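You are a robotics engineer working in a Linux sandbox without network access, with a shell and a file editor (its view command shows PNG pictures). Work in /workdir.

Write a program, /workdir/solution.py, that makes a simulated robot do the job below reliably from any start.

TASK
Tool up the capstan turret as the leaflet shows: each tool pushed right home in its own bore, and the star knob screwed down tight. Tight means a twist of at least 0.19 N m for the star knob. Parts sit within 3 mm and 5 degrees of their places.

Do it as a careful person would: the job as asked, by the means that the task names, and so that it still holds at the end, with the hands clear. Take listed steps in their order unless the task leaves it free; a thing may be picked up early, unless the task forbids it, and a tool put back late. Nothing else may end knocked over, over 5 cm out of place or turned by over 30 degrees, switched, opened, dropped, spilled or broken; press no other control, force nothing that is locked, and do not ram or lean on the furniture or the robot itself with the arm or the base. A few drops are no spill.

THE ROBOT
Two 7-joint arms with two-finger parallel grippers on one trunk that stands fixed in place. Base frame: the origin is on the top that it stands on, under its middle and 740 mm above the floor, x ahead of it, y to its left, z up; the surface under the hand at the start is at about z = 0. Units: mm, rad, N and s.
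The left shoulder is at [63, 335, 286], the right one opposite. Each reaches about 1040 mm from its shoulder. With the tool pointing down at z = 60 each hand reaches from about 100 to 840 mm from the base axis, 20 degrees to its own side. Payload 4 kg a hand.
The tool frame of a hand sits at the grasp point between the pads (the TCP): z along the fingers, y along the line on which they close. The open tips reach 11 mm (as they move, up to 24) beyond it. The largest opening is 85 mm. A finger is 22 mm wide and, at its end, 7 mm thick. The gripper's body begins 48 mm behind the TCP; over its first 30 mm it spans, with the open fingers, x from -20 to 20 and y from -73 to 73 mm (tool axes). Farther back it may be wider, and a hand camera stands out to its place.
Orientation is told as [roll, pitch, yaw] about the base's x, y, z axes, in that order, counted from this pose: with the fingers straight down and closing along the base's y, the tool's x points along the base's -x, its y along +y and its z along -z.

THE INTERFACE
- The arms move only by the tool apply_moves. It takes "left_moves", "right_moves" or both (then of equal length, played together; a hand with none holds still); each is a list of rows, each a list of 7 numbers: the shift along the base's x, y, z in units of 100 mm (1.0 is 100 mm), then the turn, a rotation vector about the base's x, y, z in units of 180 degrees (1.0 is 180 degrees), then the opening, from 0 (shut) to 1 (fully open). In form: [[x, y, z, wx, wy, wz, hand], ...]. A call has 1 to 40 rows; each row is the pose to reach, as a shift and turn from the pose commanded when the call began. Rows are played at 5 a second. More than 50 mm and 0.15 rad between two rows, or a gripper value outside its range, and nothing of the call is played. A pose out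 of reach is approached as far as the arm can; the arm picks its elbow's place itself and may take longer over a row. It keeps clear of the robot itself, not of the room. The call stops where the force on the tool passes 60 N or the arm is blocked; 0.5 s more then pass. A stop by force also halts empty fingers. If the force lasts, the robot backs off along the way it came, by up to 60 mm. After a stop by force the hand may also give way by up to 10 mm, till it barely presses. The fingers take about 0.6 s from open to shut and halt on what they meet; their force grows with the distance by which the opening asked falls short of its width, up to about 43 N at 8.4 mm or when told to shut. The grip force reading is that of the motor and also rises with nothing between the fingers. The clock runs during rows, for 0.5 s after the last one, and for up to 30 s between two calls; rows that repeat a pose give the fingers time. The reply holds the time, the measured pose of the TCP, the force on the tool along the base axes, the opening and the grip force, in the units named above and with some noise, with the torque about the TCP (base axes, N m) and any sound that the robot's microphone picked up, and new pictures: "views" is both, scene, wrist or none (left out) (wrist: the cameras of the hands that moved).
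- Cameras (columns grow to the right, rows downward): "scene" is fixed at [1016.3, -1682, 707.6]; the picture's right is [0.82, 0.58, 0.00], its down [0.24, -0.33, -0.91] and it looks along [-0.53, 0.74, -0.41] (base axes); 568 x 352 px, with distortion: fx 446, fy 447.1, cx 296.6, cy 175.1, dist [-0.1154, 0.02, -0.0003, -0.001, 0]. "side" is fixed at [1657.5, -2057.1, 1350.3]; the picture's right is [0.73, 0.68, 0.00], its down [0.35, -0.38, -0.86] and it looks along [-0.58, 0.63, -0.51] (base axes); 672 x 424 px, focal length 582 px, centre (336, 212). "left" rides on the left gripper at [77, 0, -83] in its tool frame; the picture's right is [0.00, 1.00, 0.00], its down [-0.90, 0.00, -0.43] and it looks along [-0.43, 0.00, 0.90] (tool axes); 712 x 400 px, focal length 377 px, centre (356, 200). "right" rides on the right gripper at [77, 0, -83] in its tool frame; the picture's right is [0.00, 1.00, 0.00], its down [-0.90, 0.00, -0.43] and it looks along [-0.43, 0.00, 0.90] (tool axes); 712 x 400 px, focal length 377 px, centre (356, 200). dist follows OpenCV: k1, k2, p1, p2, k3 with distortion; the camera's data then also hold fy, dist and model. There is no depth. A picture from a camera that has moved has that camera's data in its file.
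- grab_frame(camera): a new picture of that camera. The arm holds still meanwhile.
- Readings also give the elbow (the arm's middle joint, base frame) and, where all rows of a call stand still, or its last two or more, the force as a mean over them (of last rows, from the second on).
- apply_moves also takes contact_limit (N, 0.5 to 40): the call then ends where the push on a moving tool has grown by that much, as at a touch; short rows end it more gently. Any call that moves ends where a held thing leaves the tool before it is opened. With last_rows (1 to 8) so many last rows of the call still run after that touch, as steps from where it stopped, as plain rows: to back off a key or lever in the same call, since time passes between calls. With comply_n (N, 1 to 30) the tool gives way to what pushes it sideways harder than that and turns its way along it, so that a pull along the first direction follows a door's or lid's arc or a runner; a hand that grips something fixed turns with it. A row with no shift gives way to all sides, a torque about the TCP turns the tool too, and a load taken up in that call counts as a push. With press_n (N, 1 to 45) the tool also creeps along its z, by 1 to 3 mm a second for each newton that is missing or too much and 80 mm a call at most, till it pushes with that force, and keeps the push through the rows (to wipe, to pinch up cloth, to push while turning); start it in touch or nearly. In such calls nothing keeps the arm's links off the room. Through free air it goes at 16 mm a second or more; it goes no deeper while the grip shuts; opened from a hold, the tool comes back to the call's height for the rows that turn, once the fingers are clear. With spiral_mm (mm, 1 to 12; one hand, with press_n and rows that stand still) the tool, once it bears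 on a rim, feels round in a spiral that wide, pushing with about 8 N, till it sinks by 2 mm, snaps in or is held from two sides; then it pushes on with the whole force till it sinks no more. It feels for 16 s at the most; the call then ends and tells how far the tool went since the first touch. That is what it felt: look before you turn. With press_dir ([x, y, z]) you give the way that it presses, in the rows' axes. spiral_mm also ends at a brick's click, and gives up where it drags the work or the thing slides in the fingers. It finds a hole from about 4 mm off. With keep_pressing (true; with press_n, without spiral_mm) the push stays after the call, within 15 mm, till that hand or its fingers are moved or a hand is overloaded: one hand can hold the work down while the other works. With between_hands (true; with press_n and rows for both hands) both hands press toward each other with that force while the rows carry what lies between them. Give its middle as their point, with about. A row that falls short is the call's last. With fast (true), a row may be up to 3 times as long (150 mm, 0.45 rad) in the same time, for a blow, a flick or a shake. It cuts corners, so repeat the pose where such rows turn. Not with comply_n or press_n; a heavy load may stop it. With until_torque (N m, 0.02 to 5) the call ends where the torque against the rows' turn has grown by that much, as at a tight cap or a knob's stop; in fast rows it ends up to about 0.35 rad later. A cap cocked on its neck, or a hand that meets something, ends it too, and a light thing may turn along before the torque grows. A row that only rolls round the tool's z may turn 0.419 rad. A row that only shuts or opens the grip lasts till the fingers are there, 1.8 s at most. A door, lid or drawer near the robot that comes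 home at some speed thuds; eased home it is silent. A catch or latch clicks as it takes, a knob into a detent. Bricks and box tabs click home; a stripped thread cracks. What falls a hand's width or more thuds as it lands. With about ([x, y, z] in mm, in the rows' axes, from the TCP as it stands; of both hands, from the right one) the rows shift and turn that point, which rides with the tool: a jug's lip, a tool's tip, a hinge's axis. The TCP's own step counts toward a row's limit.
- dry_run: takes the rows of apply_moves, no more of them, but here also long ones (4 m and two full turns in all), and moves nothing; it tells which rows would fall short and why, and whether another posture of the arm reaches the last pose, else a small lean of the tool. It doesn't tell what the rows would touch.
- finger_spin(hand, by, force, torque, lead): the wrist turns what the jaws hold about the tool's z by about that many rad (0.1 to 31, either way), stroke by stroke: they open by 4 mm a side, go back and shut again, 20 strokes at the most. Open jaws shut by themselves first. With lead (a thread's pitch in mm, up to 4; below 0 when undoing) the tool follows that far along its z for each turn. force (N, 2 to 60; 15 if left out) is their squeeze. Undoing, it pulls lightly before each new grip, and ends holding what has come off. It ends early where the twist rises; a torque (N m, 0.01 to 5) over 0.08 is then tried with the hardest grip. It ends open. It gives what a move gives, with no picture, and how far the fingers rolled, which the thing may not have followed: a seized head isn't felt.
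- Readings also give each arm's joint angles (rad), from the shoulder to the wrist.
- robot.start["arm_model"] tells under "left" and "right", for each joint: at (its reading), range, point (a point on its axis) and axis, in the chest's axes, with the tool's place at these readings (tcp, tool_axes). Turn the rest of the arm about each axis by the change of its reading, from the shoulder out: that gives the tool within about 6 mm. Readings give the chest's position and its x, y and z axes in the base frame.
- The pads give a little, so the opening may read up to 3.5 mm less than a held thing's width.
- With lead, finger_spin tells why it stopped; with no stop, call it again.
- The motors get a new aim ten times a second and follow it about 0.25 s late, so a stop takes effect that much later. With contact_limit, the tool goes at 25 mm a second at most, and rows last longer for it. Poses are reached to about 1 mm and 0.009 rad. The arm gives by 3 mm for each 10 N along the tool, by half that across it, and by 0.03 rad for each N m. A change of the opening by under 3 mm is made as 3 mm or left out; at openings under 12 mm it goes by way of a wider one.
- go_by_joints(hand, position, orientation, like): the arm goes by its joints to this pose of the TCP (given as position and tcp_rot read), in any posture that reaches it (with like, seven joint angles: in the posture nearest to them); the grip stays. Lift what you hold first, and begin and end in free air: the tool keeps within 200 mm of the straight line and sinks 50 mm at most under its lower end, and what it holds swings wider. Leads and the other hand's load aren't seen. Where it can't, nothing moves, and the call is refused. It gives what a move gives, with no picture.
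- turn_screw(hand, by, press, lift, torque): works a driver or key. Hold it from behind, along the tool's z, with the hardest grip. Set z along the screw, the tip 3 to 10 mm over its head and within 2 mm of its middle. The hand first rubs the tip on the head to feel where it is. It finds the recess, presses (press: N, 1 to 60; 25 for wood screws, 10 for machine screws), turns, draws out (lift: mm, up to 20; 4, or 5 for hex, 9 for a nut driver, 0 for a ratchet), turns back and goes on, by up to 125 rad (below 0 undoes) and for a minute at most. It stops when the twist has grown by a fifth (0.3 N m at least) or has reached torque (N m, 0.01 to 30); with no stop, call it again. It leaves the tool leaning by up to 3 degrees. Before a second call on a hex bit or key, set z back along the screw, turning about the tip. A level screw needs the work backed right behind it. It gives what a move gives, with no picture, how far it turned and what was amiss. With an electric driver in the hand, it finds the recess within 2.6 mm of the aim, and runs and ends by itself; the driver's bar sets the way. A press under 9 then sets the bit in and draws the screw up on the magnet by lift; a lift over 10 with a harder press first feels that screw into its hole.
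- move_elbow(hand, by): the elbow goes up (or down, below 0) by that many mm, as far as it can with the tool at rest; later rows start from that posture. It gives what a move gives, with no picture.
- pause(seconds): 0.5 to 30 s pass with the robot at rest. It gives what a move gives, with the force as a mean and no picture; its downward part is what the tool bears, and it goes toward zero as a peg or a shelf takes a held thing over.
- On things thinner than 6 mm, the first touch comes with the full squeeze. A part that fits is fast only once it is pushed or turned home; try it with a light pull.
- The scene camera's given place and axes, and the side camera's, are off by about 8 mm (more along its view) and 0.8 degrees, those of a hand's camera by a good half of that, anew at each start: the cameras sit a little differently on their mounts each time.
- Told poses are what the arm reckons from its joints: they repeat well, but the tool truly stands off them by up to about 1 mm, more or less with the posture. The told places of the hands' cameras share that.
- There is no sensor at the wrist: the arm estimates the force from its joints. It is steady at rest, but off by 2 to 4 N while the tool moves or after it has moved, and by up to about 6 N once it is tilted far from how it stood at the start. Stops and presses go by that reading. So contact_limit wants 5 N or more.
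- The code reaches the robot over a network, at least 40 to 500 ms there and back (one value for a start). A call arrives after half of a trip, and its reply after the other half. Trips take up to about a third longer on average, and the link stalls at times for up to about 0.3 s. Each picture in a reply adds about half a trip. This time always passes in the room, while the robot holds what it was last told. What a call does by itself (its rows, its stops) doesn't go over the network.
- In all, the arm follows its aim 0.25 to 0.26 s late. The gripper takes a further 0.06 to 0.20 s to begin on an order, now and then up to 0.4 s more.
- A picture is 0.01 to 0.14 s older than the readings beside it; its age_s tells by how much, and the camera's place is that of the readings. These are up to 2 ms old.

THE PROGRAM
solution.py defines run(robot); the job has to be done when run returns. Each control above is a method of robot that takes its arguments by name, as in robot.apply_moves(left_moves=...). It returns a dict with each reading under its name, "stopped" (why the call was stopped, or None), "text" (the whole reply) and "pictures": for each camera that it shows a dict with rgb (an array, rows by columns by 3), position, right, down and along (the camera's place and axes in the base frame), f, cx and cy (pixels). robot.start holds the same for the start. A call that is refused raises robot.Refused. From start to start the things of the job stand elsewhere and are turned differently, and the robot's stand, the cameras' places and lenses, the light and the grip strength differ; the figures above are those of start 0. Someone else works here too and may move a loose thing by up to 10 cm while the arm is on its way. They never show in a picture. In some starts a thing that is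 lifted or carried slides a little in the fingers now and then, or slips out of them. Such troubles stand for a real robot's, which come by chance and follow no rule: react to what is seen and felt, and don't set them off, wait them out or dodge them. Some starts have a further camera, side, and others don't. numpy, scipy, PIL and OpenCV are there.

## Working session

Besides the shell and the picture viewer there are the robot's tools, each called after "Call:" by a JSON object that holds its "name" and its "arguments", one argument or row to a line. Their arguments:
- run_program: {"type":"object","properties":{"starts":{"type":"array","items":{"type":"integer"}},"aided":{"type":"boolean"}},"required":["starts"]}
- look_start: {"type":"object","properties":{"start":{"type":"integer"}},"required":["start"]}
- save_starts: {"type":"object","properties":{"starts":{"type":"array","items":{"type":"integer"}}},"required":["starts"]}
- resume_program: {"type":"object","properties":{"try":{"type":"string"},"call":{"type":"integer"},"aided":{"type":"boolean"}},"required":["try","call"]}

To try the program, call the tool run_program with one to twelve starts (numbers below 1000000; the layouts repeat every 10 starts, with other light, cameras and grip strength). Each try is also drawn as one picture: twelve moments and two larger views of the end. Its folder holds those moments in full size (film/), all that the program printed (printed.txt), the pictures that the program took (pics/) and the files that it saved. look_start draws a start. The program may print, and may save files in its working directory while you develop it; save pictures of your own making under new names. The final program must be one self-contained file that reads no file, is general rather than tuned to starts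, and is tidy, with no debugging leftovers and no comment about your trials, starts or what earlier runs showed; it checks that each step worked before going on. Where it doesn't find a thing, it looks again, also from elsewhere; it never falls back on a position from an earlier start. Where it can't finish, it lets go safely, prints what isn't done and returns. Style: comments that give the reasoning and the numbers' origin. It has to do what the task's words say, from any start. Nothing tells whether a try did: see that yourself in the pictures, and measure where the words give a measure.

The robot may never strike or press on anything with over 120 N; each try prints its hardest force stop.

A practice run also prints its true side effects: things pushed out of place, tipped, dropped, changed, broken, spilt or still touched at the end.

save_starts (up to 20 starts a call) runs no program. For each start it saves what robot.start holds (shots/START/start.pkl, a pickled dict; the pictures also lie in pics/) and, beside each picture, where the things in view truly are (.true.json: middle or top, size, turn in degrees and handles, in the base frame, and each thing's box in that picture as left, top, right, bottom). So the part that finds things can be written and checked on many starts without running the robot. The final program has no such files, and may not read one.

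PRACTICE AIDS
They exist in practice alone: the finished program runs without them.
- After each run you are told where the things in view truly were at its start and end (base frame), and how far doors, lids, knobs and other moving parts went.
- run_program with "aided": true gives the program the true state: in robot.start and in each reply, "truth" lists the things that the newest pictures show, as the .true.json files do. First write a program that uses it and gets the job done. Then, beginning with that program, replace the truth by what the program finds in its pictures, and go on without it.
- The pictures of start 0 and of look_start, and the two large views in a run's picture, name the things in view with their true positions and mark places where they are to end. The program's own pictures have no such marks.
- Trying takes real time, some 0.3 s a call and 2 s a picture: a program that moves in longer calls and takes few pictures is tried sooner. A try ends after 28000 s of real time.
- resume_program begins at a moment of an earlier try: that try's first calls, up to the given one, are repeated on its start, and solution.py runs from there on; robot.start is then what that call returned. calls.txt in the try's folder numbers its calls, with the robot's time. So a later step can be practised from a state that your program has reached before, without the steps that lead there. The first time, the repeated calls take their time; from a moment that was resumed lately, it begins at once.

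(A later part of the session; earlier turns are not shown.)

```bash
cd /workdir; for s in 24 25 23 28; do echo == $s; grep "DROP\|LANDED\|PRINT\|END" runs/017_start$s/log.txt | grep -v "dev drop" | sed 's/; trying again//; s/PRINT//; s/  */ /g; s/\.0//g' | cut -c1-130 | awk '{k=$0; sub(/^ *[0-9.]+ /,"",k); if(k!=p) print; p=k}'; done
```

```text
== 24
 199 DROP countersink rise at [ 362. -650. 99.] dir [0. 1. 0.]
 214.4 LANDED countersink [957, -687, -726] -5 [86, 27, 27]
 363.8 the countersink is not to be found
 401 DROP tap holder rise at [ 102. -604. 100.] dir [ 0.6 -0.8 0. ]
 419.3 LANDED tap holder [141, -655, 15] 39 [102, 29, 29]
 467.8 DROP tap holder low at [ 153. -621. 114.] dir [0. 0. 0.]
 479.8 LANDED tap holder [136, -601, 15] 146 [102, 29, 29]
 588.2 DROP stock stop rise at [ 122. -780. 98.] dir [ 0.6 -0.8 0. ]
 600.5 LANDED stock stop [117, -772, 13] 121 [90, 26, 26]
 650.2 DROP stock stop low at [ 325. -716. 101.] dir [0. 0. 0.]
 661.4 LANDED stock stop [379, -773, 13] -105 [90, 26, 26]
 838 DROP knurling head rise at [ 396. -767. 99.] dir [-0.1 -1. 0. ]
 850.5 LANDED knurling head [309, -1063, -721] -105 [74, 37, 37]
1023.6 the knurling head is not to be found
1059.9 DROP die holder rise at [ 252. -444. 116.] dir [-0.2 1. 0. ]
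1073.9 LANDED die holder [53, -691, 21] 157 [62, 41, 41]
1141.4 DROP die holder low at [ 332. -618. 87.] dir [0. 0. 0.]
1153.8 LANDED die holder [392, -706, 21] 50 [62, 41, 41]
1253.3 DROP drill chuck rise at [ 454. -828. 100.] dir [-0.9 -0.4 0. ]
1266.7 LANDED drill chuck [426, -871, 17] -81 [90, 33, 33]
1385.2 DROP drill chuck hover at [ 156. -705. 149.] dir [0.5 0.8 0. ]
1397 LANDED drill chuck [152, -692, 22] -150 [90, 33, 33]
1721.2 the countersink is not to be found
1877.6 the knurling head is not to be found
2031.8 the countersink is not to be found
2184.9 the knurling head is not to be found
2339.2 the countersink is not to be found
2494.1 the knurling head is not to be found
2649 the countersink is not to be found
2817.6 the knurling head is not to be found
2971.7 the countersink is not to be found
3129.2 the knurling head is not to be found
3164.6 DROP star knob rise at [ 386. -298. 96.] dir [-0.1 1. 0. ]
3176.3 LANDED star knob [382, -173, 13] -153 [45, 49, 26]
3199.4 no grasp brings the star knob to its place
3282 DROP star knob hover at [ 244. -662. 172.] dir [0.3 0.9 0. ]
3293.4 LANDED star knob [249, -624, 101] -30 [45, 49, 26]
3844.4 the star knob can't be made out
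4432.2 not done: countersink, knurling head, star knob
4432.2 END cpu 262 pics 476 calls 1319
== 25
 186.4 DROP knurling head rise at [ 403. -660. 104.] dir [-0.7 -0.7 0. ]
 199.2 LANDED knurling head [323, -701, 26] 25 [74, 37, 37]
 745.5 the knurling head is not to be found
 781.2 DROP die holder rise at [ 120. -563. 106.] dir [-0.3 -1. 0. ]
 803.2 LANDED die holder [106, -497, 21] -116 [62, 41, 41]
 864.9 DROP die holder low at [ 326. -609. 116.] dir [0. 0. 0.]
 876.1 LANDED die holder [337, -642, 21] -159 [62, 41, 41]
1040.1 DROP drill chuck rise at [ 388. -835. 113.] dir [-0.2 -1. 0. ]
1050.9 LANDED drill chuck [320, -768, 17] -133 [90, 33, 33]
1099.8 DROP drill chuck low at [ 164. -719. 116.] dir [0. 0. 0.]
1110.8 LANDED drill chuck [140, -709, 17] -110 [90, 33, 33]
1215.2 DROP stock stop rise at [ 332. -952. 108.] dir [ 1. -0.1 0. ]
1228.8 LANDED stock stop [310, -954, 25] -176 [90, 26, 26]
1274.2 DROP stock stop low at [ 333. -709. 84.] dir [0. 0. 0.]
1287.3 LANDED stock stop [396, -719, 13] -82 [90, 26, 26]
1399.1 the hand did not get where it should (stopped in row 4 (right hand): the held thing left the tool; the commanded pose is no
1435.2 DROP countersink rise at [ 468. -356. 99.] dir [ 1. -0. 0.]
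1447.7 LANDED countersink [783, -743, -726] -53 [86, 27, 27]
1616.5 the countersink is not to be found
1658.5 DROP tap holder rise at [ 153. -215. 101.] dir [-0. -1. 0.]
1673 LANDED tap holder [155, -233, 15] -114 [102, 29, 29]
1714.7 the tap holder can't be brought to its place as it is held
1775.4 DROP tap holder hover at [ 157. -621. 149.] dir [-1. -0.1 0. ]
1787.2 LANDED tap holder [154, -661, 15] 105 [102, 29, 29]
2256.3 the knurling head is not to be found
2403.4 the countersink is not to be found
2569.9 the knurling head is not to be found
2739.6 the countersink is not to be found
2887 the knurling head is not to be found
3054.2 the countersink is not to be found
3229 the knurling head is not to be found
3374.7 the countersink is not to be found
3543.2 the knurling head is not to be found
3585.2 DROP star knob rise at [ 271. -277. 97.] dir [0.9 0.4 0. ]
3597.6 LANDED star knob [214, -325, 27] -81 [45, 49, 26]
3608.5 no grasp brings the star knob to its place
3714.4 not done: countersink, knurling head, star knob
3714.4 END cpu 242 pics 387 calls 1131
== 23
 207.7 DROP knurling head rise at [ 329. -289. 104.] dir [-0.9 0.5 0. ]
 245.5 LANDED knurling head [360, -458, 19] 42 [74, 37, 37]
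 380.1 DROP knurling head hover at [ 309. -268. 144.] dir [-0.9 -0.4 0. ]
 394 LANDED knurling head [245, -156, 19] -42 [74, 37, 37]
 499.4 DROP stock stop rise at [ 270. -564. 110.] dir [ 1. -0.2 0. ]
 512 LANDED stock stop [288, -568, 25] -17 [90, 26, 26]
 559.4 DROP stock stop hover at [ 370. -413. 148.] dir [0.6 0.8 0. ]
 575.2 LANDED stock stop [393, -409, 13] -29 [90, 26, 26]
 668.7 DROP drill chuck rise at [ 267. -682. 114.] dir [-0.9 -0.4 0. ]
 688.5 LANDED drill chuck [240, -716, 29] -53 [90, 33, 33]
 737.7 DROP drill chuck hover at [ 219. -448. 142.] dir [-0.3 -0.9 0. ]
 750.3 LANDED drill chuck [156, -414, 17] -125 [90, 33, 33]
 967.1 DROP die holder rise at [389. -21. 118.] dir [0.7 0.7 0. ]
 978 LANDED die holder [507, 34, -719] 42 [62, 41, 41]
1136.4 the die holder is not to be found
1179.1 DROP countersink rise at [308. 114. 104.] dir [-0.7 0.7 0. ]
1192 LANDED countersink [180, 126, 16] 71 [86, 27, 27]
1233 DROP countersink hover at [ 305. -465. 147.] dir [0.9 0.5 0. ]
1247.8 LANDED countersink [323, -466, 24] -88 [86, 27, 27]
1795.2 the countersink is not to be found
1827.3 DROP tap holder rise at [ 57. 161. 101.] dir [0.8 0.5 0. ]
1838.8 LANDED tap holder [77, 101, 15] -126 [102, 29, 29]
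1938.3 DROP tap holder hover at [ 214. -291. 142.] dir [ 0.4 -0.9 0. ]
1952 LANDED tap holder [137, -388, 15] 133 [102, 29, 29]
2244 the die holder is not to be found
2764.3 the countersink is not to be found
2935.4 the die holder is not to be found
3638.8 the countersink is not to be found
3802.6 the die holder is not to be found
4338.3 the countersink is not to be found
4511.9 the die holder is not to be found
5046.1 the countersink is not to be found
5218.8 the die holder is not to be found
5256.6 DROP star knob rise at [296. 5. 97.] dir [0.2 1. 0. ]
5271.5 LANDED star knob [300, 17, 25] 22 [45, 49, 26]
5315.1 DROP star knob hover at [ 284. -367. 173.] dir [-0.9 -0.4 0. ]
5326.3 LANDED star knob [99, -468, 13] 175 [45, 49, 26]
5398.6 no grasp brings the star knob to its place
5802.5 not done: countersink, die holder, star knob
5802.5 END cpu 355 pics 606 calls 1734
== 28
 255.3 DROP stock stop rise at [ 361. -442. 99.] dir [ 0.6 -0.8 0. ]
 266.8 LANDED stock stop [349, -473, 13] 171 [90, 26, 26]
 306 DROP stock stop hover at [ 374. -326. 149.] dir [-0.8 0.6 0. ]
 318.5 LANDED stock stop [413, -270, 13] -35 [90, 26, 26]
 424.3 DROP tap holder rise at [349. -87. 110.] dir [ 0.7 -0.7 0. ]
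 435.1 LANDED tap holder [330, -104, 27] -146 [102, 29, 29]
 471.9 DROP tap holder hover at [ 213. -206. 141.] dir [1. 0.3 0. ]
 485.3 LANDED tap holder [122, -286, 15] 142 [102, 29, 29]
 522.9 the hand finds no place to look from
 559.1 DROP knurling head rise at [ 247. -519. 106.] dir [1. 0.1 0. ]
 572 LANDED knurling head [282, -506, 19] 101 [74, 37, 37]
 646.1 DROP knurling head hover at [ 281. -184. 148.] dir [-0.9 0.5 0. ]
 660.7 LANDED knurling head [671, -705, -721] 118 [74, 37, 37]
 808.8 the knurling head is not to be found
 843.4 DROP die holder rise at [ 67. -119. 104.] dir [-0.9 -0.5 0. ]
 854.7 LANDED die holder [53, -165, 21] -164 [62, 41, 41]
 901.4 DROP die holder hover at [ 377. -242. 146.] dir [1. 0.2 0. ]
 917.6 LANDED die holder [541, -135, -719] -126 [62, 41, 41]
1077 the die holder is not to be found
1115.7 DROP countersink rise at [121. -21. 111.] dir [0.6 0.8 0. ]
1128 LANDED countersink [31, -73, 14] -106 [86, 27, 27]
1244 no grasp brings the countersink to its place
1279.5 DROP drill chuck rise at [ 154. -741. 111.] dir [-1. -0.1 0. ]
1290.4 LANDED drill chuck [-233, -789, 17] 104 [90, 33, 33]
1446.8 the drill chuck is not to be found
1462 no grasp brings the countersink to its place
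1631.2 the drill chuck is not to be found
1633.2 the hand finds no place to look from
1646.6 no grasp brings the countersink to its place
1815.2 the drill chuck is not to be found
1968.4 the knurling head is not to be found
2133.8 the die holder is not to be found
2136 the hand finds no place to look from
2147.1 no grasp brings the countersink to its place
2315.7 the drill chuck is not to be found
2474.1 the knurling head is not to be found
2637.9 the die holder is not to be found
2640.1 the hand finds no place to look from
2651 no grasp brings the countersink to its place
2818.3 the drill chuck is not to be found
2976.2 the knurling head is not to be found
3144.5 the die holder is not to be found
3146.8 the hand finds no place to look from
3157.8 no grasp brings the countersink to its place
3327.5 the drill chuck is not to be found
3482.6 the knurling head is not to be found
3645.4 the die holder is not to be found
3675.9 DROP star knob rise at [365. 64. 83.] dir [-0.6 0.8 0. ]
3687.1 LANDED star knob [561, -508, -727] -138 [45, 49, 26]
3832.8 the star knob is not to be found
4489 the star knob can't be made out
5240.4 the star knob is not to be found
5970.2 the star knob can't be made out
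6138.1 the star knob is not to be found
6152.2 not done: countersink, drill chuck, tap holder, knurling head, die holder, star knob
6152.2 END cpu 389 pics 668 calls 1796
```

```bash
cd /workdir && for r in 011_start15 011_start19 011_start13 016_start20 016_start21 017_start25 017_start23 017_start24 017_start28; do echo == $r; grep -B3 "left the tool" runs/$r/log.txt | grep -v PRINT | sed 's/F \[.*\] w/ w/; s/TRUTH (.capstan [^)]*)//' | cut -c1-150; done; grep -h "< locate \|> locate" runs/016_start20/log.txt | cut -c1-80 | paste - - | cut -c1-130;  grep -h "< locate \|> locate" runs/016_start21/log.txt | grep -A1 chuck| cut -c1-80; grep -h "< locate \|> locate" runs/011_start15/log.txt | cut -c1-80 | paste - - | cut -c1-130
```

```text
== 011_start15
 179.7   < held_part Fit(0.57 [19.3 -0.1  9.6] rpy[-179.4   -0.4  179.9]) cpu 0.1
 181.7  < pick True cpu 0.7
 181.7  > insert knurling head
 183.4    go_by_joints {} p [ 381.3 -666.5  117. ]  w 0.0 | stopped (right hand): the held thing left the tool; the commanded pose is now the measured
== 011_start19
 177.7     apply_moves {} p [ 215.7 -337.5  198.4]  w 22.0 |
 181.9     apply_moves {'contact_limit': 10.0} p [ 215.4 -337.3  114.1]  w 22.0 |
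 183.1     apply_moves {} p [ 215.4 -337.8  114.3]  w 11.5 |
 185.2   apply_moves {'contact_limit': 40} p [ 247.3 -339.4  113.9]  w 0.0 | stopped in row 9 (right hand): the held thing left the tool; the commande
--
 739.8    apply_moves {} p [ 300.6 -618.8   41.6]  w 33.5 |
 739.8   pic 63  ('drill ch', [297.0, -619.0, 29.0], 2.0)
 739.8   < held_part Fit(0.55 [21.2  0.  11.7] rpy[ 180.     0.7 -179.6]) cpu 0.1
 741.7   apply_moves {} p [ 300.8 -619.   127. ]  w 0.0 | heard: thud stopped in row 4 (right hand): the held thing left the tool; the commanded pose 
--
 948.7   < held_part Fit(0.56 [19.6 -0.1 15.4] rpy[168.7   6.7 179.8]) cpu 0.1
 950.4  < pick True cpu 0.6
 950.4  > insert knurling head
 953.8    go_by_joints {} p [ 342.9 -321.4  152.5]  w 0.0 | heard: thud stopped (right hand): the held thing left the tool; the commanded pose is now 
--
1603.0 > recover
1603.0  > lay_down Goals
1614.1   < begin Plan(grasp [23.9  0.   9.4] rpy[ 0.1 16.1  0.4] goal [  30.  -820.    14.5] rpy[ 0.  0. 90.]) cpu 0.1
1617.7   apply_moves {'contact_limit': 7.0} p [  30.3 -799.9   50.2]  w 0.0 | stopped in row 14 (right hand): the held thing left the tool; the comman
--
1951.1    < held_part Fit(0.63 [ 2.1 -0.1 26.2] rpy[-179.3    0.8   30.4]) cpu 0.1
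1952.8   < pick True cpu 0.5
1952.8   > lay_down Goals
1963.1     go_by_joints {} p [ 328.4 -794.8  113.1]  w 0.0 | heard: thud stopped (right hand): the held thing left the tool; the commanded pose is now
== 011_start13
 240.7     apply_moves {} p [ 206.4 -356.   198.1]  w 21.9 |
 244.9     apply_moves {'contact_limit': 10.0} p [ 205.8 -356.4  114.5]  w 21.6 |
 246.3     apply_moves {} p [ 206.4 -355.9  114.6]  w 11.1 |
 248.8   apply_moves {'contact_limit': 40} p [ 235.5 -361.1  114.3]  w 0.0 | stopped in row 8 (right hand): the held thing left the tool; the commande
== 016_start20
 212.7    apply_moves {} p [ 347.6 -646.3   26.8]  w 27.4 |
 212.7   pic 17  ('counters', [345.0, -641.0, 14.0], -60.0)
 212.7   < held_part Fit(0.56 [21.4  0.3 12.3] rpy[-179.9   -0.1 -179.8]) cpu 0.1
 215.3   apply_moves {} p [ 347.2 -645.7  112.1]  w 0.0 | stopped in row 4 (right hand): the held thing left the tool; the commanded pose is now the m
--
 353.9   < held_part Fit(0.52 [25.6 -0.1  8.5] rpy[ 180.    -0.8 -179.9]) cpu 0.1
 356.6  < pick True cpu 0.8
 356.6  > insert drill chuck
 369.0    go_by_joints {} p [  90.3 -751.2  143.3]  w 0.0 | heard: thud stopped (right hand): the held thing left the tool; the commanded pose is now 
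== 016_start21
 201.5    apply_moves {} p [ 384.1 -746.8   25.8]  w 33.1 |
 201.5   pic 17  ('drill ch', [384.0, -746.0, 17.0], -60.0)
 201.5   < held_part Fit(0.54 [19.9  0.3  8.9] rpy[-179.9   -0.4 -179.6]) cpu 0.1
 203.7   apply_moves {} p [ 384.2 -746.6  111.5]  w 17.6 | stopped in row 4 (right hand): the held thing left the tool; the commanded pose is now the 
== 017_start25
1397.5     apply_moves {} p [ 464.8 -356.1   29.6]  w 27.2 |
1397.5    pic 140  ('counters', [459.0, -347.0, 15.0], 122.0)
1397.5    < held_part Fit(0.83 [ 4.6  0.2 13.3] rpy[-179.9   -1.4 -179.8]) cpu 0.1
1399.1    apply_moves {} p [ 465.  -356.1  104.4]  w 0.0 | stopped in row 4 (right hand): the held thing left the tool; the commanded pose is now the 
== 017_start23
== 017_start24
== 017_start28
 154.5  > locate countersink	 181.2  < locate [ 337.5 -628.5   13.5] rpy[ -0.   -0.  -59.7] cpu 1.5
 219.8  > locate stock stop	 230.2  < locate [ 412.  -769.4   12.7] rpy[ -0.    0.  -75.7] cpu 1.4
 314.1  > locate drill chuck	 328.2  < locate [  56.6 -860.6   16.5] rpy[ -0.   -0.  -88.8] cpu 1.4
 373.5  > locate die holder	 383.4  < locate [ 388.8 -447.6   32.5] rpy[ 0.   0.  92.9] cpu 1.2
 459.1  > locate tap holder	 477.1  < locate [ 184.1 -262.8   26.5] rpy[  0.    0.  -14.6] cpu 1.2
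 557.7  > locate knurling head	 571.7  < locate [  101.  -1078.9    18.6] rpy[ 69.5   0.  -82.6] cpu 1.6
 760.2  > locate countersink	 780.8  < locate [ 350.3 -651.1   13.5] rpy[ -0.   -0.  -58.8] cpu 1.5
 859.4  > locate drill chuck	 874.8  < locate [  89.8 -744.5   16.5] rpy[  0.   -0.  119.6] cpu 1.6
 947.1 > locate star knob	 963.0 < locate [ 392.3 -335.3   12. ] rpy[-0.  -0.   0.1] cpu 0.9
 140.5  > locate drill chuck
 171.2  < locate [ 374.4 -730.    16.5] rpy[ -0.   -0.  -59.7] cpu 1.3
--
 817.1  > locate drill chuck
 854.5  < locate [ 368.4 -734.6   16.5] rpy[ -0.   -0.  -57.3] cpu 1.8
 122.8  > locate knurling head	 160.7  < locate [ 403.3 -659.6   18.6] rpy[   0.3   -0.  -151.2] cpu 3.5
 187.6  > locate die holder	 203.4  < locate [ 121.3 -563.6   20.5] rpy[  0.  -0. -39.] cpu 1.5
 259.4  > locate drill chuck	 268.1  < locate [ 388.7 -834.9   28.5] rpy[   0.    0. -105.] cpu 2.1
 331.8  > locate stock stop	 344.3  < locate [ 333.6 -951.7   24.7] rpy[  -0.    -0.  -175.9] cpu 1.2
 408.5  > locate countersink	 414.6  < locate [ 467.4 -359.    13.5] rpy[ -0.   -0.  121.6] cpu 1.6
 459.0  > locate countersink	 466.9  < locate [ 355.3 -120.1   13.5] rpy[ -0.   -0.  -59.7] cpu 1.1
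 526.6  > locate tap holder	 550.4  < locate [ 152.3 -214.7   14.5] rpy[   0.2   -0.  -118. ] cpu 1.3
 601.2  > locate knurling head	 618.6  < locate [ 321.5 -772.2   18.6] rpy[135.6  -0.  -15.8] cpu 1.8
 723.2  > locate tap holder	 736.0  < locate [ 355.2 -119.5   14.5] rpy[ -0.    0.  119.8] cpu 1.1
 800.4  > locate star knob	 819.1  < locate [ 271.4 -274.    12. ] rpy[-0.  -0.  47.4] cpu 0.8
 860.9  > locate star knob	 870.4  < locate [329.8 -68.4   0. ] rpy[ 0.  -0.  29.9] cpu 0.8
```

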